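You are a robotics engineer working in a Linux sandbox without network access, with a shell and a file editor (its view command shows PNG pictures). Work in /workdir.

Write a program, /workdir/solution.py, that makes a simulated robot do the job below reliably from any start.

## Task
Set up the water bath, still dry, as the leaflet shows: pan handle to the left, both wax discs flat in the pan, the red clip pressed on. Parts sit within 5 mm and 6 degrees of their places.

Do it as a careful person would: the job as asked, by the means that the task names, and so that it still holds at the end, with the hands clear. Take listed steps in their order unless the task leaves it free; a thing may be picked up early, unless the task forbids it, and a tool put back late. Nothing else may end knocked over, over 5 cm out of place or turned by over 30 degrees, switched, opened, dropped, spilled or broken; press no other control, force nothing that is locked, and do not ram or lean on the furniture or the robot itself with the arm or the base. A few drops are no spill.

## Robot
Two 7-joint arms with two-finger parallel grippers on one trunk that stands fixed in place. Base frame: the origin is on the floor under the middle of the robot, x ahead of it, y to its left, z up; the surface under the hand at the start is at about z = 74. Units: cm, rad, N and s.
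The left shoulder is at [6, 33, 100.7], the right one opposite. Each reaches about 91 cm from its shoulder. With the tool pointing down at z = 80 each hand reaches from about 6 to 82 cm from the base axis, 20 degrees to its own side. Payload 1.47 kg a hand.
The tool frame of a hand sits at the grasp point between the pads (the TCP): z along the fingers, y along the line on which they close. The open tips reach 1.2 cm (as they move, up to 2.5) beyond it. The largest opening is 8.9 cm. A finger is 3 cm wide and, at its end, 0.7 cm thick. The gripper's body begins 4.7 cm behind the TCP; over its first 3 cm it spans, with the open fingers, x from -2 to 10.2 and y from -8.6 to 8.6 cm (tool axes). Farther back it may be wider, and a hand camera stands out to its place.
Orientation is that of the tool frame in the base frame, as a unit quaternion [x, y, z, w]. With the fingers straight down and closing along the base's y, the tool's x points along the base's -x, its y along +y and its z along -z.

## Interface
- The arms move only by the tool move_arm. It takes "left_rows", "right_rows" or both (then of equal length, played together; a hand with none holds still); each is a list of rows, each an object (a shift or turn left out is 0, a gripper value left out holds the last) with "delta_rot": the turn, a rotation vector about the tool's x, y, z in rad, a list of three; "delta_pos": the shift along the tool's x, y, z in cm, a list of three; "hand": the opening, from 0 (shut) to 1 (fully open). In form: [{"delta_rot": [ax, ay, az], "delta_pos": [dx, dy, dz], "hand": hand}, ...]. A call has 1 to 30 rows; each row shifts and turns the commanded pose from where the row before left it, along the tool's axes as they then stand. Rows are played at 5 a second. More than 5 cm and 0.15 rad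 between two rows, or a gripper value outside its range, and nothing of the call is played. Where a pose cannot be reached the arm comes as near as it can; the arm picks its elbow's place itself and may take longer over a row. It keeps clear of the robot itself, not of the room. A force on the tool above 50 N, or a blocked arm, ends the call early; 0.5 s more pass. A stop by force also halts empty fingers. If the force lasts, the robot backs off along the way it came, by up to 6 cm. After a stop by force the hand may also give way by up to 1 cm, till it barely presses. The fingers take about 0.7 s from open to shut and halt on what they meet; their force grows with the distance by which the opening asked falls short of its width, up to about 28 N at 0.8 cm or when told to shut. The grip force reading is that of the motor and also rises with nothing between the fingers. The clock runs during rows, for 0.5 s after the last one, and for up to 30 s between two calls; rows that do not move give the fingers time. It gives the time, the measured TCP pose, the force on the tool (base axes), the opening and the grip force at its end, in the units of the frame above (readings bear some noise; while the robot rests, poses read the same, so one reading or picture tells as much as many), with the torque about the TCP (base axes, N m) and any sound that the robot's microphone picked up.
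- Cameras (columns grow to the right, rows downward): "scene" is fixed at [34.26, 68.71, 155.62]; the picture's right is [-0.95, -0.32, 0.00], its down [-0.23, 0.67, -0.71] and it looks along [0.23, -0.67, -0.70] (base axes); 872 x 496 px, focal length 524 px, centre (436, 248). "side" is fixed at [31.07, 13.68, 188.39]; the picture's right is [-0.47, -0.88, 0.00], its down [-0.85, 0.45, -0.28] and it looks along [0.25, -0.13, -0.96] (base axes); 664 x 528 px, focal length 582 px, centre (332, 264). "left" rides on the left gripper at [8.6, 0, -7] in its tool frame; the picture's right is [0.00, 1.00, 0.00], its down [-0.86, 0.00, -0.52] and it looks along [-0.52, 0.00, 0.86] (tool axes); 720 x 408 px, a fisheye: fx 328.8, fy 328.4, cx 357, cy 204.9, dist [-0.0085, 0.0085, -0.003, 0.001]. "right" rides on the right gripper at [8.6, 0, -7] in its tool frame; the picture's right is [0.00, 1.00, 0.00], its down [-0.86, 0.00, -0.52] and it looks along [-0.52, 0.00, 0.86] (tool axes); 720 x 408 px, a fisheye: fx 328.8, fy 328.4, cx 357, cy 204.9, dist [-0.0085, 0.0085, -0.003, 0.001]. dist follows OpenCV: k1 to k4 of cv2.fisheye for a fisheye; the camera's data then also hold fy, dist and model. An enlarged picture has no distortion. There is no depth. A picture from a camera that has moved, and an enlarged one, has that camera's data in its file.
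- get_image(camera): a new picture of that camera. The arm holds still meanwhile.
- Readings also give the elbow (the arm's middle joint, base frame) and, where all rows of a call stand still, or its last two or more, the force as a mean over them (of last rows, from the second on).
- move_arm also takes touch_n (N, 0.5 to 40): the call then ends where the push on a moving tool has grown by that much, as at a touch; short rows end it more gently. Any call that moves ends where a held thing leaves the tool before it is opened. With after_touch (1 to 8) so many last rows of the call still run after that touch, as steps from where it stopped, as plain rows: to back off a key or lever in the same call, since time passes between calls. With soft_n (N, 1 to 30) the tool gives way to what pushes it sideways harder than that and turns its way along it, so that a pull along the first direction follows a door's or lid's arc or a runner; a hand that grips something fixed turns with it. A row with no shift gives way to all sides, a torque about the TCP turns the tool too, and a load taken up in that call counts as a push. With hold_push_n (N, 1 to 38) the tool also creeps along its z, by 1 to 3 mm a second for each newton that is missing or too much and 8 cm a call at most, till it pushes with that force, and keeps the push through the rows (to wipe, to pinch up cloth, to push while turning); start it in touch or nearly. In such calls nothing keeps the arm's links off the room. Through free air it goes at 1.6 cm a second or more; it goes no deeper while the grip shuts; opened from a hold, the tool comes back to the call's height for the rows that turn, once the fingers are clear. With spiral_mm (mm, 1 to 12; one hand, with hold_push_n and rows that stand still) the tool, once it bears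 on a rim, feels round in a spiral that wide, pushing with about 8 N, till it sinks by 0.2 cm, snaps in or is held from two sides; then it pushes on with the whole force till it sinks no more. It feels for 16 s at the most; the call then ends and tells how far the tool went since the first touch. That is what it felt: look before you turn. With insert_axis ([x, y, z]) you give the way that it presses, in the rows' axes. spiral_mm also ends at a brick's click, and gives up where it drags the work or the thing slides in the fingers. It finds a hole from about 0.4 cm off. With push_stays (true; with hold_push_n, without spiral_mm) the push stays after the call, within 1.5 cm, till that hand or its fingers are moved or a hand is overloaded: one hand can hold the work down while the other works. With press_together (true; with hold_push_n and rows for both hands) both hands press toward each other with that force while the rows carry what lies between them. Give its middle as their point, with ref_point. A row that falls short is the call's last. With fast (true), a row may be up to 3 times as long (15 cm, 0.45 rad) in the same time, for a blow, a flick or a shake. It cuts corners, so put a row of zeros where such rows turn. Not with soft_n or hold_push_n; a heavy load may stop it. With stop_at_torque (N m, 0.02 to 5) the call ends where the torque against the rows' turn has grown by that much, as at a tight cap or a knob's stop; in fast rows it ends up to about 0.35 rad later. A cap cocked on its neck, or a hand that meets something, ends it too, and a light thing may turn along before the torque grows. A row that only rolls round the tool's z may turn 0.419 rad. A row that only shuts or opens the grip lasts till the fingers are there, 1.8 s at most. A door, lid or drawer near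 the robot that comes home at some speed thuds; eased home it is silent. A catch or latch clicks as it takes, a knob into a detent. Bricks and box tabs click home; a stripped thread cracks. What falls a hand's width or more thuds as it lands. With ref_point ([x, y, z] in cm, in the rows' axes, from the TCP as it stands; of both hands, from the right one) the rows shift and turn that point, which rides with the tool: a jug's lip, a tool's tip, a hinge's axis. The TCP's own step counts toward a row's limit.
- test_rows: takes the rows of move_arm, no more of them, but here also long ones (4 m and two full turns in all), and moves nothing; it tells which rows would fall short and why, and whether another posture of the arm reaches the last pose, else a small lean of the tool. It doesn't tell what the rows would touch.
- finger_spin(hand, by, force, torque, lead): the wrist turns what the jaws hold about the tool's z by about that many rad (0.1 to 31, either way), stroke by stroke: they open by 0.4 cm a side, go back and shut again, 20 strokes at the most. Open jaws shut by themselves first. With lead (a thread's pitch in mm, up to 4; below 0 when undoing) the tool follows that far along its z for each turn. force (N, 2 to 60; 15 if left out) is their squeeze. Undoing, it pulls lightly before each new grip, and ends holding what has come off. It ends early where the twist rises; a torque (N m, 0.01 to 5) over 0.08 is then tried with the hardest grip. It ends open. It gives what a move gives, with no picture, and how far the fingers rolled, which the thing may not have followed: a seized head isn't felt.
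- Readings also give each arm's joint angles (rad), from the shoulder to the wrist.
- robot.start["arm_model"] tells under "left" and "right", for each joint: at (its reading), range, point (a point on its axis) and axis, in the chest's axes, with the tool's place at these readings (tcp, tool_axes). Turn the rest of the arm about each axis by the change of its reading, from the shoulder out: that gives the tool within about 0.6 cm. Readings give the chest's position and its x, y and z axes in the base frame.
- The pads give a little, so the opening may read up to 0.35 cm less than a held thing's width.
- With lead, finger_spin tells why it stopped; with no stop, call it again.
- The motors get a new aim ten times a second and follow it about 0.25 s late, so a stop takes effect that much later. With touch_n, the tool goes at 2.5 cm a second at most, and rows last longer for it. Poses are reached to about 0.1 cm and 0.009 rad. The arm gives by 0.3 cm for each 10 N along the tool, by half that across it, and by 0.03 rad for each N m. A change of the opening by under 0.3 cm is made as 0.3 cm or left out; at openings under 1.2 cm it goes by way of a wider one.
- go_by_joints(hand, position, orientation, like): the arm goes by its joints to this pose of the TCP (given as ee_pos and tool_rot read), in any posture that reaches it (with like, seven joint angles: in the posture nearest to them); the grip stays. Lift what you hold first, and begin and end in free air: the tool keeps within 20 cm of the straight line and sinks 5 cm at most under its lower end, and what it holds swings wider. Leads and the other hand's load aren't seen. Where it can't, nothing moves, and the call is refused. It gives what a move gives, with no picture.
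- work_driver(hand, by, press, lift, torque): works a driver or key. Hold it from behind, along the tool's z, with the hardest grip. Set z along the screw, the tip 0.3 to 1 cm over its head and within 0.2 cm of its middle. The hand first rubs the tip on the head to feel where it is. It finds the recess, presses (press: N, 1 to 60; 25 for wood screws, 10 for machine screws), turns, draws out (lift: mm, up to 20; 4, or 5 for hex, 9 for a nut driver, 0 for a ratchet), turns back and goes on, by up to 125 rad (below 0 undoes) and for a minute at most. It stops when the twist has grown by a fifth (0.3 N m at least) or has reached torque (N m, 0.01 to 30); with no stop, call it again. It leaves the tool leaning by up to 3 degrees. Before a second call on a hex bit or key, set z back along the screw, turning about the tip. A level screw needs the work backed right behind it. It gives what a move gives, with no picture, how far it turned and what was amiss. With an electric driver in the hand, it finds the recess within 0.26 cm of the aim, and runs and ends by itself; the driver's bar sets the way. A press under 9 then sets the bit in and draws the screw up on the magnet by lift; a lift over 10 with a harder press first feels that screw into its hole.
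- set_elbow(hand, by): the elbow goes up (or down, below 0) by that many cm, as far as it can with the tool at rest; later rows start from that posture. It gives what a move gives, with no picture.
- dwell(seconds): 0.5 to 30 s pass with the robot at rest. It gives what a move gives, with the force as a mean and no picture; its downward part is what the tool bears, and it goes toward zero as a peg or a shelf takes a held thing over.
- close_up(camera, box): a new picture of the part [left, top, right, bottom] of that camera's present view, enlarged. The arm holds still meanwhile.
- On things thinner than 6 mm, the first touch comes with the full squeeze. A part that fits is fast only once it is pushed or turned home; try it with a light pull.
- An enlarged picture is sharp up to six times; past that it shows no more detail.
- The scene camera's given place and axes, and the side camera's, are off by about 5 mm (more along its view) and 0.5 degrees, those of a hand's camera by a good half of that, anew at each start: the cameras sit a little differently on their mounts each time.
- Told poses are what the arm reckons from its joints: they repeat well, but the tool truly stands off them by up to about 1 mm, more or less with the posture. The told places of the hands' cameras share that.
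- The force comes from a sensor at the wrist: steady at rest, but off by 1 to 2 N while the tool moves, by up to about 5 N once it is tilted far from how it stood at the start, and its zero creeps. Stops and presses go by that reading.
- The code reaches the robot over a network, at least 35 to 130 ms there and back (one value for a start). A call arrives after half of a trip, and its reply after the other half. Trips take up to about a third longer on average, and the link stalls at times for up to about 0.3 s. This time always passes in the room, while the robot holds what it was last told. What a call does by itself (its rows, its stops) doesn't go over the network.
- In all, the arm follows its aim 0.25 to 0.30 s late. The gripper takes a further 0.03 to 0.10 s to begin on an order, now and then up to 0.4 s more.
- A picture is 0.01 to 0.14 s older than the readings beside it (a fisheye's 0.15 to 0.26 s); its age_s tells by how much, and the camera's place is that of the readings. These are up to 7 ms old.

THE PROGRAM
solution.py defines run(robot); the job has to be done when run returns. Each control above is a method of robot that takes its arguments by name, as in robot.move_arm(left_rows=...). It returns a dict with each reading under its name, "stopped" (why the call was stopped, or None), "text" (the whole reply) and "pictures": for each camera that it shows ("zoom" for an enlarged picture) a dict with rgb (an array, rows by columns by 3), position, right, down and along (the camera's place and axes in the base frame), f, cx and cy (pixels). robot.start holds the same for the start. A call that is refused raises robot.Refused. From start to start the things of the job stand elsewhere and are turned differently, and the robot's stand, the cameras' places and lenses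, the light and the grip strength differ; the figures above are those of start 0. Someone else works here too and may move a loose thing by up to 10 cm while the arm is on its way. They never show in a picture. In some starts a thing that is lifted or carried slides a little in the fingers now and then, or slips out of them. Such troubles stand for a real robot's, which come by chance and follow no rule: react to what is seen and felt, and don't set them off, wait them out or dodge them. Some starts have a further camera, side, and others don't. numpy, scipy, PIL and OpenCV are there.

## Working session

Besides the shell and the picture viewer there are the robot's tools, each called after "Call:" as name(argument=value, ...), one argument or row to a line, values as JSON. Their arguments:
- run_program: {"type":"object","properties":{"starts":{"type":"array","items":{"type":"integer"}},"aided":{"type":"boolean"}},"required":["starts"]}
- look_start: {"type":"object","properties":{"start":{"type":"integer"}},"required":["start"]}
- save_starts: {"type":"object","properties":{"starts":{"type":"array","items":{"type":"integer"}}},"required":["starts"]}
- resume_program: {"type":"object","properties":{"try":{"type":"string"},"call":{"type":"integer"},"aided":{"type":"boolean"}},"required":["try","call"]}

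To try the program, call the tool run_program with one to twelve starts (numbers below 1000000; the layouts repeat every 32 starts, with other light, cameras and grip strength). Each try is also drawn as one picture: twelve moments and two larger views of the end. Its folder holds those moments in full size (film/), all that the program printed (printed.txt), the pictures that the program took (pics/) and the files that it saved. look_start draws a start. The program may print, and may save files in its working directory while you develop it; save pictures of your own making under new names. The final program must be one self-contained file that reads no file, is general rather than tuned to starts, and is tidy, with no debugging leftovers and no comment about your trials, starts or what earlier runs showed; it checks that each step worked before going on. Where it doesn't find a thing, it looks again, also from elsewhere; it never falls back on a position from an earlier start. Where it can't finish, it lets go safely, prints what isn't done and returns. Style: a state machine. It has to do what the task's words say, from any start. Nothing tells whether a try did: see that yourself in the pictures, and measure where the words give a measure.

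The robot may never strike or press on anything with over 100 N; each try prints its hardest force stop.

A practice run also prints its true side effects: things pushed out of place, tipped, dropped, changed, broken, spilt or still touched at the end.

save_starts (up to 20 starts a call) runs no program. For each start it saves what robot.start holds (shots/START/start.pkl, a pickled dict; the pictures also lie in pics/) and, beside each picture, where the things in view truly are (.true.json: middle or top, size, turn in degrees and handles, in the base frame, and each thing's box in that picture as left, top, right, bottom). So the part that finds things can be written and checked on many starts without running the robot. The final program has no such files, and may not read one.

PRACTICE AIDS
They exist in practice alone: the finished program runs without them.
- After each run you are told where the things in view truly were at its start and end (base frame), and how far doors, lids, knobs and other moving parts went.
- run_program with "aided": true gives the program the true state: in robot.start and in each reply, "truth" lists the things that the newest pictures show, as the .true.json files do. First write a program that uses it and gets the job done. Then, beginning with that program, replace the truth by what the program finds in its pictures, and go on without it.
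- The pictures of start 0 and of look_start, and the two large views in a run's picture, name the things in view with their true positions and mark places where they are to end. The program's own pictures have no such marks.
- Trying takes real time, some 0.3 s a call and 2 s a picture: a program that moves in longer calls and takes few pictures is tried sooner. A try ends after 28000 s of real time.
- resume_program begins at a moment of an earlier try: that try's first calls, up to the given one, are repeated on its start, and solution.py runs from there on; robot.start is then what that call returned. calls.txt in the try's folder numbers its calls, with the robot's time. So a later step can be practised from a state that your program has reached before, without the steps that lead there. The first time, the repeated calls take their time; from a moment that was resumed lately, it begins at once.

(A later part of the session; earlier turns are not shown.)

```bash
cd /workdir; cat src/30_edges.py src/40_search.py
```

```text
# ---------------------------------------------------------------------------------------------
# Fitting shapes to pictures
# ---------------------------------------------------------------------------------------------

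class View:
    """An undistorted picture, the pose of its camera and what is known to stand in its way."""

    def __init__(self, picture, camera, covers=()):
        self.f, self.centre = picture["f"], np.array([picture["cx"], picture["cy"]]) - 0.5
        self.camera, self.covers = camera, list(covers)
        self.rgb = picture["rgb"]
        self.size = np.array(self.rgb.shape[1::-1])
        self.smooth = cv2.GaussianBlur(self.rgb.astype(np.float32), (0, 0), 0.8)

    @property
    def eye(self):
        return self.camera[:3, 3]

    def project(self, points):
        """Pixels and depths of points of the base frame."""
        local = (points - self.eye) @ self.camera[:3, :3]
        depth = np.maximum(local[..., 2], 1e-3)
        return self.centre + self.f * local[..., :2] / depth[..., None], depth

    def rays(self, pixels):
        flat = (np.asarray(pixels, float) - self.centre) / self.f
        local = np.concatenate([flat, np.ones(flat.shape[:-1] + (1,))], axis=-1)
        return unit(local @ self.camera[:3, :3].T)

    def on_level(self, pixels, z):
        rays = self.rays(pixels)
        return self.eye + rays * ((z - self.eye[2]) / np.minimum(rays[..., 2:], -1e-3))

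    def holds(self, pixels, border=3):
        return np.all((pixels > border) & (pixels < self.size - 1 - border), axis=-1)

    def sees(self, points, others=()):
        """Which points lie in the picture with nothing in front of them."""
        seen = self.holds(self.project(points)[0])
        seen[seen] = in_sight(points[seen], self.eye, self.covers + list(others))
        return seen


def in_sight(points, eye, things):
    """Which points none of the things hides from an eye."""
    seen = np.ones(len(points), bool)
    for shape, T in things:
        back = inverse(T)
        seen[seen] = ~shape.blocks(apply(back, points[seen]), apply(back, eye), 0.05)
    return seen


def sample(image, pixels):
    pixels = pixels.astype(np.float32)
    return cv2.remap(image, pixels[..., 0], pixels[..., 1], cv2.INTER_LINEAR,
                     borderMode=cv2.BORDER_REPLICATE)


def facing_edges(shape, eye):
    """Indices of the edge samples of a shape that show from a point of its own frame."""
    edges = shape.edges
    sight = unit(eye - edges[:, :3])
    front_a = np.sum(sight * edges[:, 6:9], axis=1) > 0
    front_b = np.sum(sight * edges[:, 9:12], axis=1) > 0
    end_on = np.abs(np.sum(sight * edges[:, 3:6], axis=1)) > 0.97
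    index = np.flatnonzero(((front_a != front_b) | (front_a & (edges[:, 12] > 0))) & ~end_on)
    return index[~shape.blocks(edges[index, :3], eye, -0.02)]


def visible_edges(shape, T, view, others=()):
    """Indices of the edge samples of a shape at pose T that show in a view."""
    index = facing_edges(shape, apply(inverse(T), view.eye))
    return index[view.sees(apply(T, shape.edges[index, :3]), others)]


def project_edges(edges, T, view):
    """Points, pixels, the edges' normals in the picture, and depths."""
    points = apply(T, edges[:, :3])
    pixels, depth = view.project(points)
    ahead = view.project(points + 0.01 * edges[:, 3:6] @ T[:3, :3].T)[0]
    along = unit(ahead - pixels)
    return points, pixels, along[:, ::-1] * [-1, 1], depth


def find_steps(view, pixels, normals, reach):
    """Steps of colour along each normal: their offsets in pixels and weights from 0 to 1."""
    offsets = np.arange(-reach - 2, reach + 3)
    along = normals[:, ::-1] * [1, -1]
    line = pixels[:, None] + offsets[None, :, None] * normals[:, None]
    profile = sum(sample(view.smooth, line + k * along[:, None]) for k in (-3, -1.5, 0, 1.5, 3)) / 5
    rise = profile[:, 2:] - profile[:, :-2]
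    slope = np.linalg.norm(rise, axis=2)
    contrast = np.linalg.norm(rise[:, 1:-1] / (profile[:, 2:-2] + 25), axis=2)
    before, here, after = slope[:, :-2], slope[:, 1:-1], slope[:, 2:]
    peak = (here > before) & (here >= after)
    where = offsets[2:-2] + 0.5 * (before - after) / np.minimum(before - 2 * here + after, -1e-6)
    weight = np.where(peak, contrast ** 2 / (contrast ** 2 + 0.09 ** 2), 0)
    return np.where(peak, where, 0), weight


def pixel_rates(view, points, normals, depth, about):
    """How far each edge moves along its normal for a shift and a turn about a point."""
    flat = (view.project(points)[0] - view.centre) / view.f
    local = np.column_stack([normals, -np.sum(normals * flat, axis=1)]) * (view.f / depth)[:, None]
    rate = local @ view.camera[:3, :3].T
    return np.hstack([rate, np.cross(points - about, rate)])


def match(where, weight, shift, sigma):
    """For each sample, the miss to the steps near it and how much to trust that."""
    miss = where - shift[:, None]
    near = weight * np.exp(-0.5 * (miss / sigma[:, None]) ** 2)
    total = near.sum(axis=1)
    return (near * miss).sum(axis=1) / (total + 1e-9), total / (total + 0.15), near.max(axis=1)


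FREE = np.diag([1, 1, 1, 5, 5, 5.0])
LEVEL = np.diag([1, 1, 1, 1e8, 1e8, 5.0])
SLIDING = np.diag([1, 1, 1e6, 1e8, 1e8, 5.0])
UNTURNED = np.diag([1, 1, 1, 1e9, 1e9, 1e9])
SHIFTING = np.diag([1, 1, 1e6, 1e9, 1e9, 1e9])
IN_FINGERS = np.diag([1, 100, 1, 300, 5, 300.0])
ON_MOUNT = np.diag([10, 10, 10, 2e4, 2e4, 2e4])


@dataclass
class Fit:
    pose: np.ndarray
    score: float = 0.0
    count: int = 0
    scores: list = field(default_factory=list)
    spread: float = np.inf


def fit_shape(shape, start, views, others=(), blur=(0.4, 0.2, 0.1, 0.05, 0.03), hold=None):
    """Move a shape from `start` till its edges lie on those of the views.  `blur` lists the
    shrinking search widths in cm; `hold` is a 6 x 6 stiffness that ties the pose to `start`."""
    T = start
    about = apply(start, shape.centre)
    hold = FREE if hold is None else hold
    normal = hold
    for width in blur:
        batches = []
        for view in views:
            index = visible_edges(shape, T, view, others)
            if len(index) >= 5:
                points, pixels, normals, depth = project_edges(shape.edges[index], T, view)
                sigma = np.maximum(width * view.f / depth, 0.9)
                steps = find_steps(view, pixels, normals, int(min(3 * sigma.max() + 1, 70)))
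                batches.append((pixel_rates(view, points, normals, depth, about), sigma, *steps))
        if not batches:
            return Fit(T)
        moved = T @ inverse(start)
        gone = np.concatenate([apply(moved, about) - about, rotvec(moved[:3, :3])])
        step = np.zeros(6)
        for _ in range(7):
            normal, right = hold.astype(float), -hold @ (gone + step)
            for rates, sigma, where, weight in batches:
                miss, trust, _ = match(where, weight, rates @ step, sigma)
                weighted = rates.T * (0.25 * trust / sigma ** 2)
                normal, right = normal + weighted @ rates, right + weighted @ miss
            step = step + 1.4 * np.linalg.solve(normal, right)
        T = nudged(T, step, about)
    fit = rate_shape(shape, T, views, others)
    fit.spread = np.sqrt(np.linalg.eigvalsh(np.linalg.inv(normal)[:3, :3])[-1])
    return fit


def rate_shape(shape, T, views, others=(), width=0.04):
    """The share of a shape's visible edges that the views bear out."""
    fit, total = Fit(T), 0.0
    for view in views:
        index = visible_edges(shape, T, view, others)
        if len(index) < 5:
            fit.scores.append(np.nan)
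            continue
        _, pixels, normals, depth = project_edges(shape.edges[index], T, view)
        sigma = np.maximum(width * view.f / depth, 1.0)
        steps = find_steps(view, pixels, normals, int(min(3 * sigma.max() + 1, 70)))
        support = match(*steps, np.zeros(len(index)), sigma)[2]
        fit.scores.append(support.mean())
        fit.count += len(index)
        total += support.sum()
    fit.score = total / max(fit.count, 1)
    return fit


# ---------------------------------------------------------------------------------------------
# Searching for things
# ---------------------------------------------------------------------------------------------

LEAST_WORTH, SURE_WORTH = 0.46, 0.56
DIRECTIONS = 6
TEAL, RED, MAROON, GREY, NOT_GREY = DIRECTIONS + np.arange(5)


def ramp(value, zero, one):
    return np.clip((value - zero) / (one - zero), 0, 1)


def colour_shares(image):
    """How much each pixel is of each colour."""
    r, g, b = np.moveaxis(image + 2, -1, 0)
    grey = ramp(np.minimum(np.minimum(r, g), b) / np.maximum(np.maximum(r, g), b), 0.6, 0.78)
    return [ramp(np.minimum(g, b) / r, 1.2, 1.55), ramp(g / r, 0.62, 0.52),
            ramp(g / r, 0.82, 0.72) * ramp(b / g, 0.7, 0.8), grey, 1 - grey]


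def edge_shares(image):
    """How strong an edge each pixel has, for each direction."""
    dx, dy = (cv2.Sobel(image, cv2.CV_32F, *order) / (4 * (image + 25)) for order in ((1, 0), (0, 1)))
    plain, skew = np.sum(dx * dx - dy * dy, axis=2), np.sum(2 * dx * dy, axis=2)
    power, normal = np.hypot(plain, skew), np.arctan2(skew, plain) / 2
    strength = power / (power + 0.2 ** 2)
    off = [np.abs(wrap(normal - k * np.pi / DIRECTIONS, np.pi)) for k in range(DIRECTIONS)]
    return [cv2.dilate(strength * ramp(angle, 32 * DEG, 17 * DEG), np.ones((3, 3))) for angle in off]


class Evidence:
    """Edges and colours that several views agree on, as maps of level slices through a box."""

    CELL, SLICE = 0.25, 0.4

    def __init__(self, views, low, high):
        self.low, self.size = np.array(low), (np.subtract(high, low)[:2] / self.CELL).astype(int)
        self.sheets = [self._sheet(view, np.array(high)) for view in views]
        self.slices = {}

    def _scale(self, eye, z):
        return (eye[2] - self.low[2]) / max(eye[2] - z, 0.4 * (eye[2] - self.low[2]))

    def _sheet(self, view, high):
        """A view's maps on the floor of the box; higher slices are these, scaled about the eye."""
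        foot, corners = view.eye[:2], np.array([self.low[:2], high[:2]])
        corners = np.vstack([corners, foot + (corners - foot) * self._scale(view.eye, high[2])])
        first = np.maximum(corners.min(axis=0), foot - 60)
        size = ((np.minimum(corners.max(axis=0), foot + 60) - first).clip(1) + 1).astype(int)

        def floor(per_cm):
            x, y = np.meshgrid(*[first[k] + (np.arange(size[k] * per_cm) + 0.5) / per_cm for k in (0, 1)])
            return np.stack([x, y, np.full_like(x, self.low[2])], axis=-1)

        image = sample(view.smooth, view.project(floor(8))[0])
        seen = view.sees(floor(1).reshape(-1, 3)).reshape(size[::-1]).astype(np.float32)
        maps = edge_shares(image) + colour_shares(image) + [np.ones(image.shape[:2])]
        cells = tuple((size / self.CELL).astype(int))
        seen = cv2.resize(cv2.erode(seen, np.ones((2, 2))), cells)
        return view.eye, first, [seen * cv2.resize(m.astype(np.float32), cells, interpolation=cv2.INTER_AREA)
                                 for m in maps]

    def slice(self, index):
        if index not in self.slices:
            total = 0
            for eye, first, maps in self.sheets:
                scale = self._scale(eye, self.low[2] + index * self.SLICE)
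                origin = (eye[:2] + (self.low[:2] - eye[:2]) * scale - first) / self.CELL - 0.5
                warp = np.column_stack([scale * np.eye(2), origin])
                total = total + np.array([cv2.warpAffine(
                    m, warp, tuple(self.size), flags=cv2.INTER_LINEAR | cv2.WARP_INVERSE_MAP) for m in maps])
            self.slices[index] = total[:-1] / (total[-1] + 0.15)
        return self.slices[index]

    def _cells(self, points):
        return np.rint(points / [self.CELL, self.CELL, self.SLICE]).astype(int)

    def sweep(self, template, z):
        """A template's score at each cell of the level z."""
        points, channels, weights = template
        score, (w, h) = np.zeros(self.size[::-1], np.float32), self.size
        cells = self._cells(points + (z - self.low[2]) * EZ)
        cells[:, :2] = np.clip(cells[:, :2], -self.size, self.size)
        for (x, y, level), channel, weight in zip(cells, channels, weights):
            part = score[max(-y, 0):h - max(y, 0), max(-x, 0):w - max(x, 0)]
            part += float(weight) * self.slice(level)[channel, max(y, 0):h + min(y, 0), max(x, 0):w + min(x, 0)]
        return score

    def score(self, template, place):
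        points, channels, weights = template
        return sum(weight * self.slice(level)[channel, y, x]
                   for (x, y, level), channel, weight in zip(self._cells(points + place - self.low), channels, weights)
                   if 0 <= x < self.size[0] and 0 <= y < self.size[1])

    def place(self, row, column, z):
        return np.array([self.low[0] + column * self.CELL, self.low[1] + row * self.CELL, z])


@dataclass(eq=False)
class Looks:
    """How to search for a thing.  Its `core` is swept in each of the `stances`; where that is
    only its round part, the `spins` about its axis are tried at the best places.  `paint` lists
    (colour, points that lie behind it)."""
    shape: Shape
    stances: list
    paint: list
    core: Shape = None
    spins: tuple = (0.0,)
    spun_paint: tuple = ()
    odd_stances: tuple = ()

    def template(self, R, whole):
        """Points about the thing's origin as it shows from above, with their maps and weights."""
        shape = self.shape if whole or self.core is None else self.core
        edges = shape.edges[facing_edges(shape, shape.centre + 500 * R[2])]
        edges = edges[np.unique(np.linspace(0, len(edges) - 1, 200 if whole else 64).astype(int))]
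        along = edges[:, 3:6] @ R.T
        channels = np.rint(np.arctan2(along[:, 0], -along[:, 1]) * DIRECTIONS / np.pi) % DIRECTIONS
        points, weights = [edges[:, :3]], np.full(len(edges), 0.65 / len(edges))
        paint = list(self.paint) + list(self.spun_paint) * whole
        for colour, spots in paint:
            points.append(spots)
            channels = np.append(channels, [colour] * len(spots))
            weights = np.append(weights, [0.35 / len(paint) / len(spots)] * len(spots))
        return np.vstack(points) @ R.T, channels.astype(int), weights

    def painted(self, T, views, others):
        """The share of the thing's colour that the views bear out.  Grey steel may mirror others."""
        share = 1.0
        for colour, spots in self.paint + list(self.spun_paint):
            spots = apply(T, spots)
            seen = np.vstack([sample(view.smooth, view.project(spots)[0][None])[0, view.sees(spots, others)]
                              for view in views])
            if len(seen) and colour != NOT_GREY:
                least = 0.35 * (colour == GREY)
                share = min(share, least + (1 - least) * colour_shares(seen)[colour - DIRECTIONS].mean())
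        return share


def candidates(looks, evidence, grounds, stances):
    """Rough poses, best first, of a thing whose lowest point lies at one of the `grounds`."""
    best = np.zeros(evidence.size[::-1], np.float32)
    which, tried = np.zeros(best.shape, int), []
    core = looks.core or looks.shape
    for R in stances:
        template = looks.template(R, False)
        for ground in grounds:
            z = ground - (core.outline @ R[2]).min()
            score = evidence.sweep(template, z)
            which[score > best] = len(tried)
            np.maximum(best, score, out=best)
            tried.append((R, z))
    for _ in range(24):
        row, column = np.unravel_index(best.argmax(), best.shape)
        R, z = tried[which[row, column]]
        place = evidence.place(row, column, z)
        spun = [R @ turn(spin * EZ) for spin in looks.spins]
        if len(spun) > 1:
            R = max(spun, key=lambda S: evidence.score(looks.template(S, True), place))
        yield pose(place, R)
        cv2.circle(best, (int(column), int(row)), int(0.5 * core.radius / evidence.CELL), 0, -1)


def overlaps(shape, T, others):
    """Whether a shape at pose T would share its room with another thing."""
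    return any(separation(T, place)[0] < 0.8 for other, place in others if other is shape) \
        or clearance(shape, T, others, 0) < -0.6


def search(looks, views, areas, others, hold=None, hints=(), misses=(), sure=SURE_WORTH):
    """The best fit of a thing in some views, or None.  `areas` pairs evidence with the heights
    at which the thing may lie there, `hints` are poses to try first, and `misses` are poses to
    doubt.  The search ends early with a fit that is worth more than `sure`."""
    def rounds():
        yield hints, [(shape, T) for shape, T in others if shape is looks.shape]
        for stances, (evidence, grounds) in itertools.product((looks.stances, looks.odd_stances), areas):
            if stances:
                possible = (T for T in candidates(looks, evidence, grounds, stances)
                            if clearance(looks.shape, T, others, 0) > -1.5)
                yield itertools.islice(possible, 4), others

    best, best_worth = None, LEAST_WORTH
    for starts, solid in rounds():
        for T in starts:
            fit = fit_shape(looks.shape, T, views, others, (0.35, 0.25, 0.15, 0.1), hold)
            worth = fit.score * np.sqrt(looks.painted(fit.pose, views, others))
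            worth *= 0.88 ** sum(separation(fit.pose, miss)[0] < 1 for miss in misses)
            if worth > best_worth and fit.count > 30 and not overlaps(looks.shape, fit.pose, solid):
                best, best_worth = fit, worth
        if best_worth > sure:
            break
    return best


def yaws(count, period=2 * np.pi):
    return np.arange(count) * period / count


def leaning(degrees, count):
    """Stances of a round thing whose axis leans by so many degrees, in `count` directions."""
    return [turn(yaw * EZ) @ turn(d * DEG * EY) for d in degrees for yaw in yaws(count if d % 180 else 1)]


def spots_along(a, b, count):
    return np.linspace(a, b, count)


def spots_round(radius, z):
    return radius * ring_points(8) + z * EZ


def round_part(shape, solids):
    return Shape(shape.solids[:solids], shape.spacing, shape.marks)


CLIP_FALLS = ([turn(a * DEG * axis) for a, axis in ((180, EX), (90, EY), (-28, EY))]
              + [turn(droop * DEG * EY) @ turn(a * DEG * EX) for droop in (0, -15) for a in both(90)])
CLIP_ON_END = [turn(90 * DEG * EY) @ turn(a * DEG * EZ) for a in (0, -28, 28)]

WARMER_LOOKS = Looks(WARMER, [np.eye(3)], [(GREY, spots_round(4, 5.6))], round_part(WARMER, 1),
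                     yaws(30, np.pi / 2) - 0.75 * np.pi)
LEAFLET_LOOKS = Looks(LEAFLET, [turn(yaw * DEG * EZ) for yaw in range(-120, -59, 2)],
                      [(GREY, spots_along((-20, 0.7, 1), (20, 0.7, 1), 9)),
                       (NOT_GREY, spots_along((-20, -1, 0), (20, -1, 0), 9))]
                      + [(NOT_GREY, spots_along((x, 0, 0), (x, 3.5, 5), 3)) for x in both(22)],
                      leaflet_shape(21, 7))
POT_LOOKS = Looks(POT, leaning((0, 7), 8), [(GREY, spots_round(4.5, 5.5))], round_part(POT, 3),
                  yaws(30, np.pi), odd_stances=leaning((16, 28), 12))
TRIVET_LOOKS = Looks(TRIVET, leaning((0, 12), 8), [(GREY, spots_round(3.2, 1.2))], round_part(TRIVET, 1),
                     yaws(30, 2 * np.pi / 3), odd_stances=leaning((25, 40, 55), 12))
COLLAR_LOOKS = Looks(COLLAR, leaning((0, 7), 8), [(GREY, spots_round(5.3, 1))], round_part(COLLAR, 2),
                     yaws(36, np.pi), odd_stances=leaning((15, 25, 35), 12))
PAN_LOOKS = Looks(PAN, leaning((0, 10), 8), [(GREY, spots_round(2.5, 7.5))], round_part(PAN, 6), yaws(72),
                  [(MAROON, spots_along((-13.5, 0, 7.9), (-6.5, 0, 7.9), 8))],
                  leaning((22, 34, 46, 58, 72), 24) + leaning((86,), 48))
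DISC_LOOKS = Looks(DISC, leaning((0, 27), 8), [(TEAL, spots_round(1.9, 0.9))],
                   odd_stances=leaning((55, 88), 16))
CLIP_LOOKS = Looks(CLIP, [turn(yaw * EZ) for yaw in yaws(24)],
                   [(RED, np.array([(0.9, -0.8, 1.6), (0.9, 0.8, 1.6), (0.9, 0, 0.6), (1.3, 0, 1.8),
                                    (0, -0.4, 1.7), (0, 0.4, 1.7), (-1.4, 0, 1.7)]))],
                   odd_stances=[turn(yaw * EZ) @ R for R in CLIP_FALLS for yaw in yaws(24)])
THERMOMETER_LOOKS = Looks(THERMOMETER, leaning((90,), 90),
                          [(GREY, spots_along((0, 0, -6.8), (0, 0, -0.5), 8)), (GREY, spots_round(1, 0.6))]
                          + [(NOT_GREY, spots_along((0, y, -7), (0, y, -2), 5)) for y in both(0.8)],
                          odd_stances=leaning((180,), 1) + leaning((66, 77), 72))
```

```bash
cd /workdir; cat src/50_arm.py src/60_parts.py
```

```text
# ---------------------------------------------------------------------------------------------
# Arms
# ---------------------------------------------------------------------------------------------

MOUNT_SHIFTS = list(itertools.product((-0.5, 0, 0.5), (-0.5, 0, 0.5), (-0.9, 0, 0.9)))
FINGER_BLUR = (0.3, 0.2, 0.1, 0.05, 0.03, 0.02, 0.015)


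class Trouble(Exception):
    """A step did not go as planned."""


def tool_down(yaw, lean=0.0):
    """Fingers down and the camera on the side `yaw`, then leant so that they point that way."""
    return turn(yaw * EZ) @ turn(-lean * EY) @ np.diag([1.0, -1, -1])


def camera_over(eye, R):
    """The tool pose with the axes R whose camera is at a point."""
    return pose(eye - R @ CAMERA_MOUNT[:3, 3], R)


class Chain:
    """An arm's joints, to tell beforehand what it can reach.  All works on stacks of poses."""

    SPARE, LEAST_ELBOW_BEND, MOST_FOREARM_ROLL, LEAST_WRIST_BEND = 0.22, 0.78, 2.0, 0.25

    def __init__(self, model, chest, tool):
        self.rest, self.tool = np.array(model["at"]), tool
        self.points = apply(chest, model["point"])
        self.axes = unit(model["axis"]) @ chest[:3, :3].T
        self.low, self.high = np.transpose(np.add(model["range"], [self.SPARE, -self.SPARE]))
        self.low[3:6] = self.LEAST_ELBOW_BEND, -self.MOST_FOREARM_ROLL, self.LEAST_WRIST_BEND
        self.high[4] = self.MOST_FOREARM_ROLL

    def forward(self, joints):
        """Tool poses, and the joints' axes and points."""
        R, p = np.tile(np.eye(3), (len(joints), 1, 1)), np.zeros((len(joints), 3))
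        axes, points = [], []
        for axis, point, angle in zip(self.axes, self.points, (joints - self.rest).T):
            axes.append(R @ axis)
            points.append(R @ point + p)
            R = R @ turn(np.outer(angle, axis))
            p = points[-1] - R @ point
        moved = np.tile(np.eye(4), (len(joints), 1, 1))
        moved[:, :3, :3], moved[:, :3, 3] = R, p
        return moved @ self.tool, np.stack(axes, axis=1), np.stack(points, axis=1)

    def solve(self, targets, seed=None, slack=0.2):
        """Joint angles for tool poses, and which of the poses are in easy reach."""
        targets = np.asarray(targets)
        joints = self._guess(targets) if seed is None else np.array(seed, float)
        for _ in range(18):
            tools, axes, points = self.forward(joints)
            twist = rotvec(targets[:, :3, :3] @ tools[:, :3, :3].transpose(0, 2, 1))
            miss = np.hstack([targets[:, :3, 3] - tools[:, :3, 3], 25 * twist])
            rates = np.concatenate([np.cross(axes, tools[:, None, :3, 3] - points), 25 * axes], 2)
            ease = -joints * [0, 0, 0.3, 0, 0.05, 0, 0]
            rest = miss - np.einsum("nj,njk->nk", ease, rates)
            pull = np.linalg.solve(rates.transpose(0, 2, 1) @ rates + np.eye(6), rest[..., None])
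            step = ease + (rates @ pull)[..., 0]
            joints += step / np.maximum(1, np.abs(step).max(axis=1, keepdims=True) / 0.5)
            joints[:, :6] = np.clip(joints[:, :6], self.low[:6], self.high[:6])
        if seed is None:
            joints[:, 6] = wrap(joints[:, 6])
        return joints, (np.linalg.norm(miss, axis=1) < slack) & (np.abs(joints[:, 6]) < self.high[6] + slack / 10)

    def _guess(self, targets):
        wrist = targets[:, :3, 3] - 25 * targets[:, :3, 2] - self.points[0]
        joints = np.tile([0, 0.2, 0, 1.8, 0, 1.2, 0], (len(targets), 1)).astype(float)
        joints[:, 0] = np.arctan2(wrist[:, 1], wrist[:, 0]) * self.axes[0, 2]
        tools, axes, _ = self.forward(joints)
        twist = rotvec(targets[:, :3, :3] @ tools[:, :3, :3].transpose(0, 2, 1))
        joints[:, 6] = np.sum(twist * axes[:, 6], axis=1)
        return joints

    def strain(self, joints):
        """A cost for postures near the limits of reach, or with the upper arm leaning back."""
        excess = [0.05 - joints[:, 1], 1.15 - joints[:, 3], np.abs(joints[:, 4]) - 0.9,
                  0.6 - joints[:, 5], np.abs(joints[:, 6]) - 2.3]
        return np.array([2, 3, 0.5, 2, 2]) @ np.maximum(excess, 0)


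class Arm:
    """One arm with its readings and its camera."""

    def __init__(self, robot, side):
        self.robot, self.side, self.reading = robot, side, robot.start
        chest = pose(robot.start["chest position"], np.transpose(robot.start["chest axes"]))
        self.chain = Chain(robot.start["arm_model"][side], chest, self.tool)
        self.outward = np.sign(self.chain.points[0, 1])
        self.aim = self.seen_tool = self.tool
        self.lens = robot.start["pictures"][side]
        self.camera_error, self.calibrated = np.eye(4), False
        self.camera_doubt = (0.2 * DEG) ** 2 * np.eye(3)
        self.heard = ""
        self.parking = pose((56, 50 * self.outward, 111), tool_down(0))

    def read(self, name):
        return np.array(self.reading[f"{self.side}_{name}"], float)

    @property
    def tool(self):
        return pose(self.read("ee_pos"), Rotation.from_quat(self.read("tool_rot")).as_matrix())

    @property
    def gap(self):
        return float(self.read("finger_gap"))

    @property
    def joints(self):
        return self.read("joint angles")

    @property
    def push(self):
        """The force with which the tool bears down."""
        return self.read("contact_force")[2]

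    def rows_to(self, targets, step, turn_step):
        """Rows that lead the commanded pose through the targets, with the pose after each.  The robot
        takes shifts in whole tenths of a millimetre, so each row makes up for the rounding of the last."""
        rows, poses, last = [], [], self.aim
        for target in targets:
            distance, angle = separation(last, target)
            count, first = int(max(distance / step, angle / turn_step)) + 1, last
            for k in range(1, count + 1):
                change = inverse(last) @ blend(first, target, k / count)
                shift, twist = change[:3, 3].round(2), rotvec(change[:3, :3]).round(4)
                last = last @ pose(shift, turn(twist))
                rows.append({"delta_pos": shift.tolist(), "delta_rot": twist.tolist()})
                poses.append(last)
        return rows, poses

    def play(self, rows, **options):
        self.reading = self.robot.move_arm(**{self.side + "_rows": rows}, **options)
        self.heard += str(self.reading.get("heard") or "")
        return self.reading["stopped"]

    def move(self, targets, step=3.5, turn_step=0.13, gap=None, **options):
        """Go through the target poses; the fingers narrow to `gap` first, or widen to it last.
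        Returns why the arm stopped early, or None."""
        rows, poses = self.rows_to(targets, step, turn_step)
        if gap is not None:
            rows[0 if gap < self.gap else -1]["hand"] = float(np.clip(gap / FULL_GAP, 0, 1))
        for first in range(0, len(rows), 30):
            stopped = self.play(rows[first:first + 30], **options)
            self.aim = self.tool if stopped else poses[first:first + 30][-1]
            if stopped:
                return stopped
        return None

    def follow(self, path, **options):
        """Go through poses in free air, and make sure of having arrived."""
        stopped = self.move(path, **options)
        if stopped:
            raise Trouble(f"the {self.side} arm {stopped}")
        miss = separation(self.tool, path[-1])[0]
        if miss > 0.25:
            self.rest()
        if miss > 1.0:
            raise Trouble(f"the {self.side} arm fell short")

    def set_gap(self, gap):
        self.play([{"hand": float(np.clip(gap / FULL_GAP, 0, 1))}])

    def squeeze(self, width):
        """Shut the fingers firmly on a thing of some width.  Returns whether anything holds them apart."""
        asked = max(width - 1.0, 0.0)
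        self.set_gap(asked)
        return self.gap - asked > min(0.3, width / 2)

    def rest(self, seconds=0.5):
        """Stand still, and go on from where the tool has truly come to."""
        self.reading = self.robot.dwell(seconds=seconds)
        self.aim = self.tool

    @property
    def swivel(self):
        """How far the elbow has wandered from standing upright."""
        return abs(self.joints[2])

    def raise_elbow(self):
        self.reading = self.robot.set_elbow(hand=self.side, by=15)
        self.aim = self.tool

    def go_by_joints(self, target):
        joints = self.chain.solve([target])[0][0]
        self.reading = self.robot.go_by_joints(
            hand=self.side, position=target[:3, 3].tolist(),
            orientation=Rotation.from_matrix(target[:3, :3]).as_quat().tolist(),
            like=joints.tolist())
        self.aim = target

    def look(self, points=None):
        """A close-up of some points of the base frame, or of the middle of the camera's view."""
        self.rest()
        size = np.array(self.lens["rgb"].shape[1::-1])
        middle, half = size / 2, size[1] / 2
        if points is not None:
            local = apply(inverse(self.tool @ CAMERA_MOUNT), points)
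            spread = self.lens["f"] * angle_between(local, EZ)[:, None] * unit(local[:, :2])
            pixels = np.clip(spread + [self.lens["cx"], self.lens["cy"]], 0, size)
            half = np.clip(np.ptp(pixels, axis=0).max() / 2 + 10, 40, half)
            middle = np.clip((pixels.min(axis=0) + pixels.max(axis=0)) / 2, half, size - half)
        corners = np.concatenate([middle - half, middle + half])
        picture = self.robot.close_up(camera=self.side, box=[int(c) for c in corners])["pictures"]["zoom"]
        axes = np.transpose([picture[name] for name in ("right", "down", "along")])
        told = pose(picture["position"], Rotation.from_matrix(axes).as_matrix())
        self.seen_tool = told @ inverse(CAMERA_MOUNT)
        return View(picture, told @ self.camera_error, [(fingers_shape(self.gap), self.seen_tool)])

    def calibrate(self):
        """Find how the camera truly sits on its mount from where it sees the fingers."""
        errors = []
        for gap in (6.5, 3.0):
            self.set_gap(gap)
            view = self.look(apply(self.tool, box_corners(both(1.6), both(gap / 2 + 1.6), (-2.5, finger_reach(gap)))))
            fingers, tool = view.covers.pop()
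            starts = [shifted(tool, view.camera[:3, :3] @ shift) for shift in MOUNT_SHIFTS]
            fit = max((fit_shape(fingers, start, [view], blur=FINGER_BLUR, hold=ON_MOUNT) for start in starts),
                      key=lambda fit: fit.score)
            if fit.score > 0.5:
                errors.append(inverse(view.camera) @ tool @ inverse(fit.pose) @ view.camera)
        self.calibrated = len(errors) == 2 and separation(*errors)[0] < 0.12
        if errors:
            self.camera_error = self.camera_error @ blend(errors[0], errors[-1], 0.5)

    def reconcile(self, views, points):
        """Two views have put one thing at two points.  Turn the camera about the fingers, where it
        is known best, so that such views agree better (a step of a Kalman filter)."""
        fingers = inverse(CAMERA_MOUNT)[:3, 3]
        first, second = (np.cross(view.camera[:3, :3].T, point - apply(view.camera, fingers)).T
                         for view, point in zip(views, points))
        rates, sights = first - second, unit([point - view.eye for view, point in zip(views, points)])
        noise = 0.07 ** 2 * np.eye(3) + 0.1 ** 2 * sights.T @ sights
        gain = self.camera_doubt @ rates.T @ np.linalg.inv(rates @ self.camera_doubt @ rates.T + noise)
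        self.camera_doubt = self.camera_doubt - gain @ rates @ self.camera_doubt
        step = np.concatenate([np.zeros(3), gain @ (points[1] - points[0])])
        self.camera_error = self.camera_error @ nudged(np.eye(4), step, fingers)


# ---------------------------------------------------------------------------------------------
# The parts, their grasps and their places
# ---------------------------------------------------------------------------------------------

@dataclass(eq=False)
class Grasp:
    """The TCP's pose in a part's frame, the width between the pads, how poor a hold it is, and
    whether it serves to seat the part or only to move it about."""
    tool: np.ndarray
    width: float
    cost: float = 0.0
    seats: bool = True


def pinches(point, across, down, width, bite, leans, spins=(0,), cost=0.0, slide=1.0, seats=True):
    """Grasps that close along `across` on a point, with the pads' lowest corner `bite` past it.
    They lean about the closing line, slide towards that corner, and spin about the part's z."""
    grasps = []
    for spin, lean, y in itertools.product(spins, leans, (across, -across)):
        z = turn(lean * DEG * across) @ down
        x = np.cross(y, z)
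        dip = x @ down
        aside = np.clip(3 * dip, -slide, slide)
        depth = (bite - (PAD_CORNER - abs(aside)) * abs(dip)) / (z @ down)
        tool = pose(point - aside * x + (depth - finger_reach(width)) * z, np.column_stack([x, y, z]))
        grasps.append(Grasp(pose(R=turn(spin * EZ)) @ tool, width, cost + abs(lean) / 50, seats))
    return grasps


def touches(point, leans):
    """Poses of the shut fingertips, with their face or their lowest corner just over a point."""
    grasps = []
    for yaw, lean in itertools.product(yaws(12), leans):
        R = tool_down(yaw, lean * DEG)
        tip = (-np.sign(lean) * (PAD_CORNER - 0.1), 0, finger_reach(0))
        grasps.append(Grasp(pose(point + 0.5 * EZ - R @ tip, R), 0, abs(lean) / 10))
    return grasps


def either_way(*leans):
    return [0] + [sign * lean for lean in leans for sign in both(1)]


def either_side(point, across, down, width, bite, leans, cost=1.0, slide=0.0):
    """Grasps that only move a thing about, and their mirror images in y where those differ."""
    return [grasp for mirror in ((1, 1, 1), (1, -1, 1))[:1 + bool(down[1])]
            for grasp in pinches(np.multiply(point, mirror), across, unit(down) * mirror, width, bite, leans,
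                                 cost=cost, slide=slide, seats=False)]


POT_GRASPS = pinches((6.94, 0, 4.8), EX, -EZ, 0.44, 1.5, either_way(15, 30), yaws(24), slide=0)
TRIVET_GRASPS = (pinches((0.6, 0, 1.0), EY, -EZ, 7.58, 0.75, either_way(8, 16, 30), yaws(3), slide=0)
                 + pinches((2.92, 0, 1.0), EX, -EZ, 1.73, 0.75, either_way(10), cost=0.5, slide=0,
                           spins=[(gap + off) * DEG for gap in (60, 180, 300) for off in either_way(10, 20)])
                 + pinches((5.6, 0, 1.0), EY, -EZ, 0.54, 0.75, either_way(15, 30, 45), yaws(3), 1.5, slide=0))
COLLAR_GRASPS = pinches((5.85, 0, 0.9), EX, -EZ, 3.49, 0.65, either_way(8, 16), yaws(24), slide=0)
PAN_GRASPS = (pinches((4.13, 0, 7.2), unit(EX - 0.078 * EZ), unit(-EZ - 0.078 * EX), 0.6, 1.4,
                      either_way(15, 30, 45), yaws(24)[2:-1], slide=0)
              + pinches((-7.8, 0, 7.8), EY, -EZ, 1.74, 1.3, either_way(15, 30, 45), cost=1.5, slide=0)
              + either_side((-7.8, 0, 7.82), EZ, EY, 1.37, 1.2, either_way(15, 30))
              + either_side((TAB_X, 1.0, 10.1), EX, (0, 1, -0.45), 0.3, 0, either_way(10)))
DISC_GRASPS = (pinches((0, 0, 1.1), EX, -EZ, 5.18, 0.7, either_way(4, 8), yaws(8, np.pi), slide=0)
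               + pinches((0, 0, 1.1), EX, -EZ, 5.18, 0.8, either_way(16, 30, 45)[1:], yaws(8, np.pi), seats=False)
               + pinches((0, 0, 0.8), EZ, -EX, 1.6, 0.5, [0], yaws(12), 1.0, seats=False))
CLIP_GRASPS = (pinches((SLOT_X, 0, 1.5), EY, -EZ, 2.36, 0.9, either_way(10, 20, 30, 45, 60))
               + pinches((0, 0, 1.6), EX, -EZ, 3.28, 0.9, either_way(10, 20, 30, 45, 60), cost=1.5)
               + pinches((SLOT_X, 0, 1.5), EY, -EZ, 2.36, 0.2, either_way(30), cost=2.0, slide=0, seats=False)
               + [grasp for point, across, down, width in (
                   ((0.45, 0, 1.2), EY, (1, 0, -1), 2.36), ((0.45, 0, 1.0), EY, (1, 0, 1), 2.36),
                   ((0, 0, 1.2), EX, (0, 1, -1), 3.28))
                  for grasp in either_side(point, across, down, width, 0, [0])]
               + [grasp for point, across, down, width in (
                   ((0, 0, 1.6), EX, EY, 3.28), ((SLOT_X, 0, 1.1), EZ, EY, 2.2),
                   ((0, 0, 1.2), EX, EZ, 3.28), ((SLOT_X, 0, 1.1), EY, EZ, 2.36),
                   ((0.6, 0, 1.1), EY, EX, 2.36), ((0.6, 0, 1.1), EZ, EX, 2.2))
                  for grasp in either_side(point, across, down, width, 0.65, either_way(15, 30, 45, 60), slide=0.7)
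                  + either_side(point, across, down, width, -0.1, [0], 2.0)]
               + [grasp for point, across, down, width in (
                   ((-1.45, 0, 1.6), EY, -EZ, 1.6), ((-1.45, 0, 1.6), EY, EZ, 1.6), ((-0.9, 0, 1.6), EY, EX, 1.6),
                   ((-1.45, 0, 1.6), EZ, EY, 1.2), ((-0.9, 0, 1.6), EZ, EX, 1.2),
                   ((SLOT_X, 0, 0.6), EX, EZ, 1.38), ((SLOT_X, 0, -0.7), EX, EY, 1.38))
                  for grasp in either_side(point, across, down, width, 0.1, [0], 2.5)])
DIAL_GRASPS = pinches((0, 0, 0.6), EY, -EX, 3.78, 1.3, (0, -15, -25, -35, -45, -55), yaws(24), slide=0.6)
THERMOMETER_GRASPS = ([grasp for grasp in DIAL_GRASPS if grasp.tool[2, 0] < 1e-6]
                      + [grasp for z, bite, cost in ((-3.0, 1.1, 1.5), (-3.0, 0.6, 2.0), (-5.5, 0.6, 2.5))
                         for grasp in pinches((0, 0, z), EY, -EX, 0.34, bite, either_way(20, 45),
                                              yaws(24), cost, 0, seats=False)]
                      + pinches((0, 0, 0.5), EZ, -EX, 1.4, -0.65, [0], yaws(24), 3.0, seats=False))
CLIP_TOUCHES = touches((SLOT_X, 0, CLIP_TOP), either_way(12, 24))
DISC_TOUCHES = touches((0, 0, 1.6), either_way(12, 24))
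LOOSE_TOUCHES = touches(np.zeros(3), either_way(15, 30, 45, 60))

ANY_SPIN = yaws(24)
ASKEW = 3.0, 1.5, 20 * DEG
CLOSE_BLUR = (0.4, 0.25, 0.15, 0.08, 0.05, 0.03)


@dataclass(eq=False)
class Part:
    """A thing of the job.  Its seat lies at `offset` from its `base`, and `spins` are the turns
    about its axis that leave it as it is.  A part that `follows` is fitted to its base.

    On its way down it is clear of the rest `hover` above its seat, has `play` to the sides, which
    the camera may misjudge by `doubt`, and can no longer miss from `guided` above its seat.  It is
    let go at one of the heights `falls`, and is in its seat within a `leeway` of distance, height
    and tilt.  If it has tumbled, it may be righted by way of `halfway`.
    At first it may be on one of its `stands`; `misses` are poses at which it was sought in vain."""
    name: str
    looks: Looks
    grasps: list = ()
    spins: tuple = (0.0,)
    base: "Part" = None
    offset: tuple = (0, 0, 0)
    follows: bool = False
    hover: float = 0.0
    play: tuple = (0.15, 0.15)
    doubt: tuple = (0.15, 0.15)
    guided: float = 1.0
    falls: tuple = (0.0,)
    leeway: tuple = (1.8, 0.6, 4 * DEG)
    halfway: tuple = ()
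    stands: list = ()
    misses: list = field(default_factory=list)
    pose: np.ndarray = None
    placed: bool = False
    picks: int = 0
    adjustments: int = 0

    @property
    def shape(self):
        return self.looks.shape

    def outline(self, scale):
        return apply(self.pose, self.shape.centre + scale * (self.shape.outline - self.shape.centre))

    @property
    def top(self):
        """The point over its middle that is as high as the part."""
        return np.append(apply(self.pose, self.shape.centre)[:2], self.outline(1)[:, 2].max())

    @property
    def foot(self):
        return self.top - np.ptp(self.outline(1)[:, 2]) * EZ

    def alike(self, T):
        return [T @ pose(R=turn(spin * EZ)) for spin in self.spins]

    def nearest_alike(self, T, other):
        return min(self.alike(T), key=lambda same: separation(same, other)[1])

    def errors(self, place):
        """By what level distance and by what angle the part misses a place."""
        points = [np.zeros(3)] + [self.shape.centre] * (len(self.spins) == 1)
        distance = np.linalg.norm((apply(self.pose, points) - apply(place, points))[:, :2], axis=1).max()
        if self.spins is ANY_SPIN:
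            return distance, angle_between(self.pose[:3, 2], place[:3, 2])
        return distance, separation(self.pose, self.nearest_alike(place, self.pose))[1]

    def rests_on(self, other):
        return self.placed and self.base is not None and (self.base is other or self.base.rests_on(other))

    def fit(self, starts, views, others, hold=None):
        """The best fit to some views, searching narrowly and widely from each of some poses.
        The first is the likeliest, and a spin that does not show stays as it is there."""
        def worth(fit):
            distance, angle = separation(fit.pose, starts[0])
            return fit.score * fit.count ** 0.25 * (1 - 0.03 * distance - 0.3 * angle)

        fits = [fit_shape(self.shape, start, views, others, CLOSE_BLUR[widest:], hold)
                for start in starts for widest in (3, 2, 0)]
        if self.spins is ANY_SPIN:
            R = starts[0][:3, :3]
            for fit in fits:
                fit.pose = pose(fit.pose[:3, 3], turn_onto(R[:, 2], fit.pose[:3, 2]) @ R)
        return max(fits, key=worth)

    def settled(self, fit, views, others):
        """A fit, set level if the views bear that out as well."""
        if tilt(fit.pose) < 12 * DEG:
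            level = self.fit([levelled(fit.pose, self.shape.centre)], views, others, LEVEL)
            if level.score > fit.score - 0.04 or self.base is None:
                return level
        return fit


class Scene:
    """What is known to stand where.  The parts are in the leaflet's order."""

    def __init__(self):
        self.warmer = Part("warmer", WARMER_LOOKS, placed=True)
        self.pot = Part("pot", POT_LOOKS, POT_GRASPS, yaws(2), self.warmer, (0, 0, PLATE_TOP), hover=2.0)
        self.trivet = Part("trivet", TRIVET_LOOKS, TRIVET_GRASPS, yaws(3), self.pot, (0, 0, 0.47),
                           hover=7.3, falls=(0, 0.3, 0.6, 1.2))
        self.collar = Part("collar", COLLAR_LOOKS, COLLAR_GRASPS, yaws(2), self.pot, (0, 0, 5.33),
                           hover=2.5, guided=0.55)
        self.pan = Part("pan", PAN_LOOKS, PAN_GRASPS, (0,), self.collar, (0, 0, -3.3), hover=6.2,
                        play=(0.25, 0.25), doubt=(0.25, 0.25))
        self.discs = [Part(f"{name} wax disc", DISC_LOOKS, DISC_GRASPS, ANY_SPIN, self.pan, (0, 0, z),
                           hover=3.0, falls=np.array([7.7, 8.2]) - z, leeway=(1.8, 0.8, 20 * DEG))
                      for name, z in (("lower", 0.35), ("upper", 1.95))]
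        self.clip = Part("clip", CLIP_LOOKS, CLIP_GRASPS, (0,), self.pan, (TAB_X - SLOT_X, 0, 8.65),
                         follows=True, hover=3.2, play=(0.025, 0.15), doubt=(0.1, 0.15), guided=1.1,
                         leeway=(0.5, 0.6, 9 * DEG), halfway=CLIP_ON_END, stands=ON_PEG)
        self.thermometer = Part("thermometer", THERMOMETER_LOOKS, THERMOMETER_GRASPS, ANY_SPIN, self.clip,
                                (EYE_X, 0, CLIP_TOP + 1.0), follows=True, hover=8.0, play=(0.12, 0.12),
                                doubt=(0.12, 0.12), guided=4.0, leeway=(0.9, 0.6, 9 * DEG), stands=IN_BLOCK)
        self.parts = [self.pot, self.trivet, self.collar, self.pan, *self.discs, self.clip, self.thermometer]
        self.covers = {self.pot: self.collar, self.trivet: self.collar, self.discs[0]: self.discs[1],
                       self.clip: self.thermometer}
        self.leaflet = None

    @property
    def board_level(self):
        return 0.0 if self.warmer.pose is None else self.warmer.pose[2, 3]

    @property
    def table_level(self):
        return self.board_level - BOARD_THICKNESS

    def ground(self):
        return [(shape, self.warmer.pose) for shape in (BOARD, TABLE) if self.warmer.pose is not None]

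    def fixtures(self):
        if self.warmer.pose is None:
            return []
        return [(shape, self.warmer.pose) for shape in (BLOCK, PEG)] + [self.leaflet] * bool(self.leaflet)

    def things(self, without=None):
        """All that stands on the ground, as (shape, pose) pairs."""
        return self.fixtures() + [(part.shape, part.pose) for part in [self.warmer] + self.parts
                                  if part is not without and part.pose is not None]

    def let_fall(self, part):
        """Take a part that has left the fingers to lie on whatever was under it."""
        under = self.things(part) + self.ground()
        while part.pose[2, 3] > self.table_level and clearance(part.shape, part.pose, under, 1) > 0.5:
            part.pose = shifted(part.pose, -0.5 * EZ)

    def follow_collar(self):
        """The collar's skirt sits in the pot, so the bath has gone wherever the collar has."""
        slack = (self.collar.pose - self.pot.pose)[:3, 3] - self.collar.offset
        if abs(slack[2]) < 0.6 and tilt(self.collar.pose) < 2 * DEG:
            shift = unit(slack * [1, 1, 0]) * max(np.linalg.norm(slack[:2]) - COLLAR_PLAY, 0)
            for part in self.parts:
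                if part.placed and part is not self.collar:
                    part.pose = shifted(part.pose, shift)

    def neighbours(self, part):
        """The loose parts that lie close to one."""
        return [other for other in self.parts if not (other is part or other.placed or other.pose is None)
                and clearance(part.shape, part.pose, [(other.shape, other.pose)], 2.5) < 2.5]

    def before(self, part):
        return self.parts[:self.parts.index(part)]

    def after(self, part):
        return self.parts[self.parts.index(part) + 1:]

    def things_at_turn(self, part):
        """What will stand around when all parts before this one are in their places.  A pan that
        is yet to come is given room for its handle."""
        pan_to_come = self.pan in self.before(part) and not self.pan.placed
        return (self.fixtures() + [(HANDLE_ROOM, self.seat(self.pan))] * pan_to_come
                + [(p.shape, p.pose if p.placed else self.seat(p)) for p in [self.warmer] + self.before(part)]
                + [(p.shape, p.pose) for p in self.after(part) if p.pose is not None])

    def in_turn(self, part):
        return all(earlier.placed for earlier in self.before(part))

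    def in_sight(self):
        """The parts of the bath that no other covers."""
        return [part for part in self.parts if part.placed and not (part in self.covers and self.covers[part].placed)]

    def seat(self, part, share=0.5):
        """Where a part belongs.  Unless it follows its base, it is lined up a `share` of the way
        from that to the warmer."""
        base = part.base.pose if part.base.placed else self.seat(part.base)
        if not part.follows:
            axis = shifted(self.warmer.pose, (base[2, 3] - self.board_level) * EZ)
            base = blend(levelled(part.base.nearest_alike(base, axis), np.zeros(3)), axis, share)
        return base @ pose(part.offset)

    def way_to_seat(self, part, share=0.5):
        return (self.seat(part, share) - part.pose)[:3, 3] * [1, 1, 0]

    def seated(self, part):
        """Whether a part lies in its seat, if perhaps a little shifted or turned.  One that carries
        others may also be askew, as it has to be put right where it is."""
        seat = self.seat(part)
        distance, angle = part.errors(seat)
        carries = not part.follows and any(other.rests_on(part) for other in self.parts)
        most_distance, most_height, most_tilt = ASKEW if carries else part.leeway
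        return (distance < most_distance and angle < 25 * DEG
                and abs(part.pose[2, 3] - seat[2, 3]) < most_height and tilt(part.pose) < most_tilt)

    def within(self, part, most_distance, most_angle):
        """Whether a part is well lined up with both its base and the warmer."""
        return np.all(np.less([part.errors(self.seat(part, share)) for share in (0, 1)], (most_distance, most_angle)))
```

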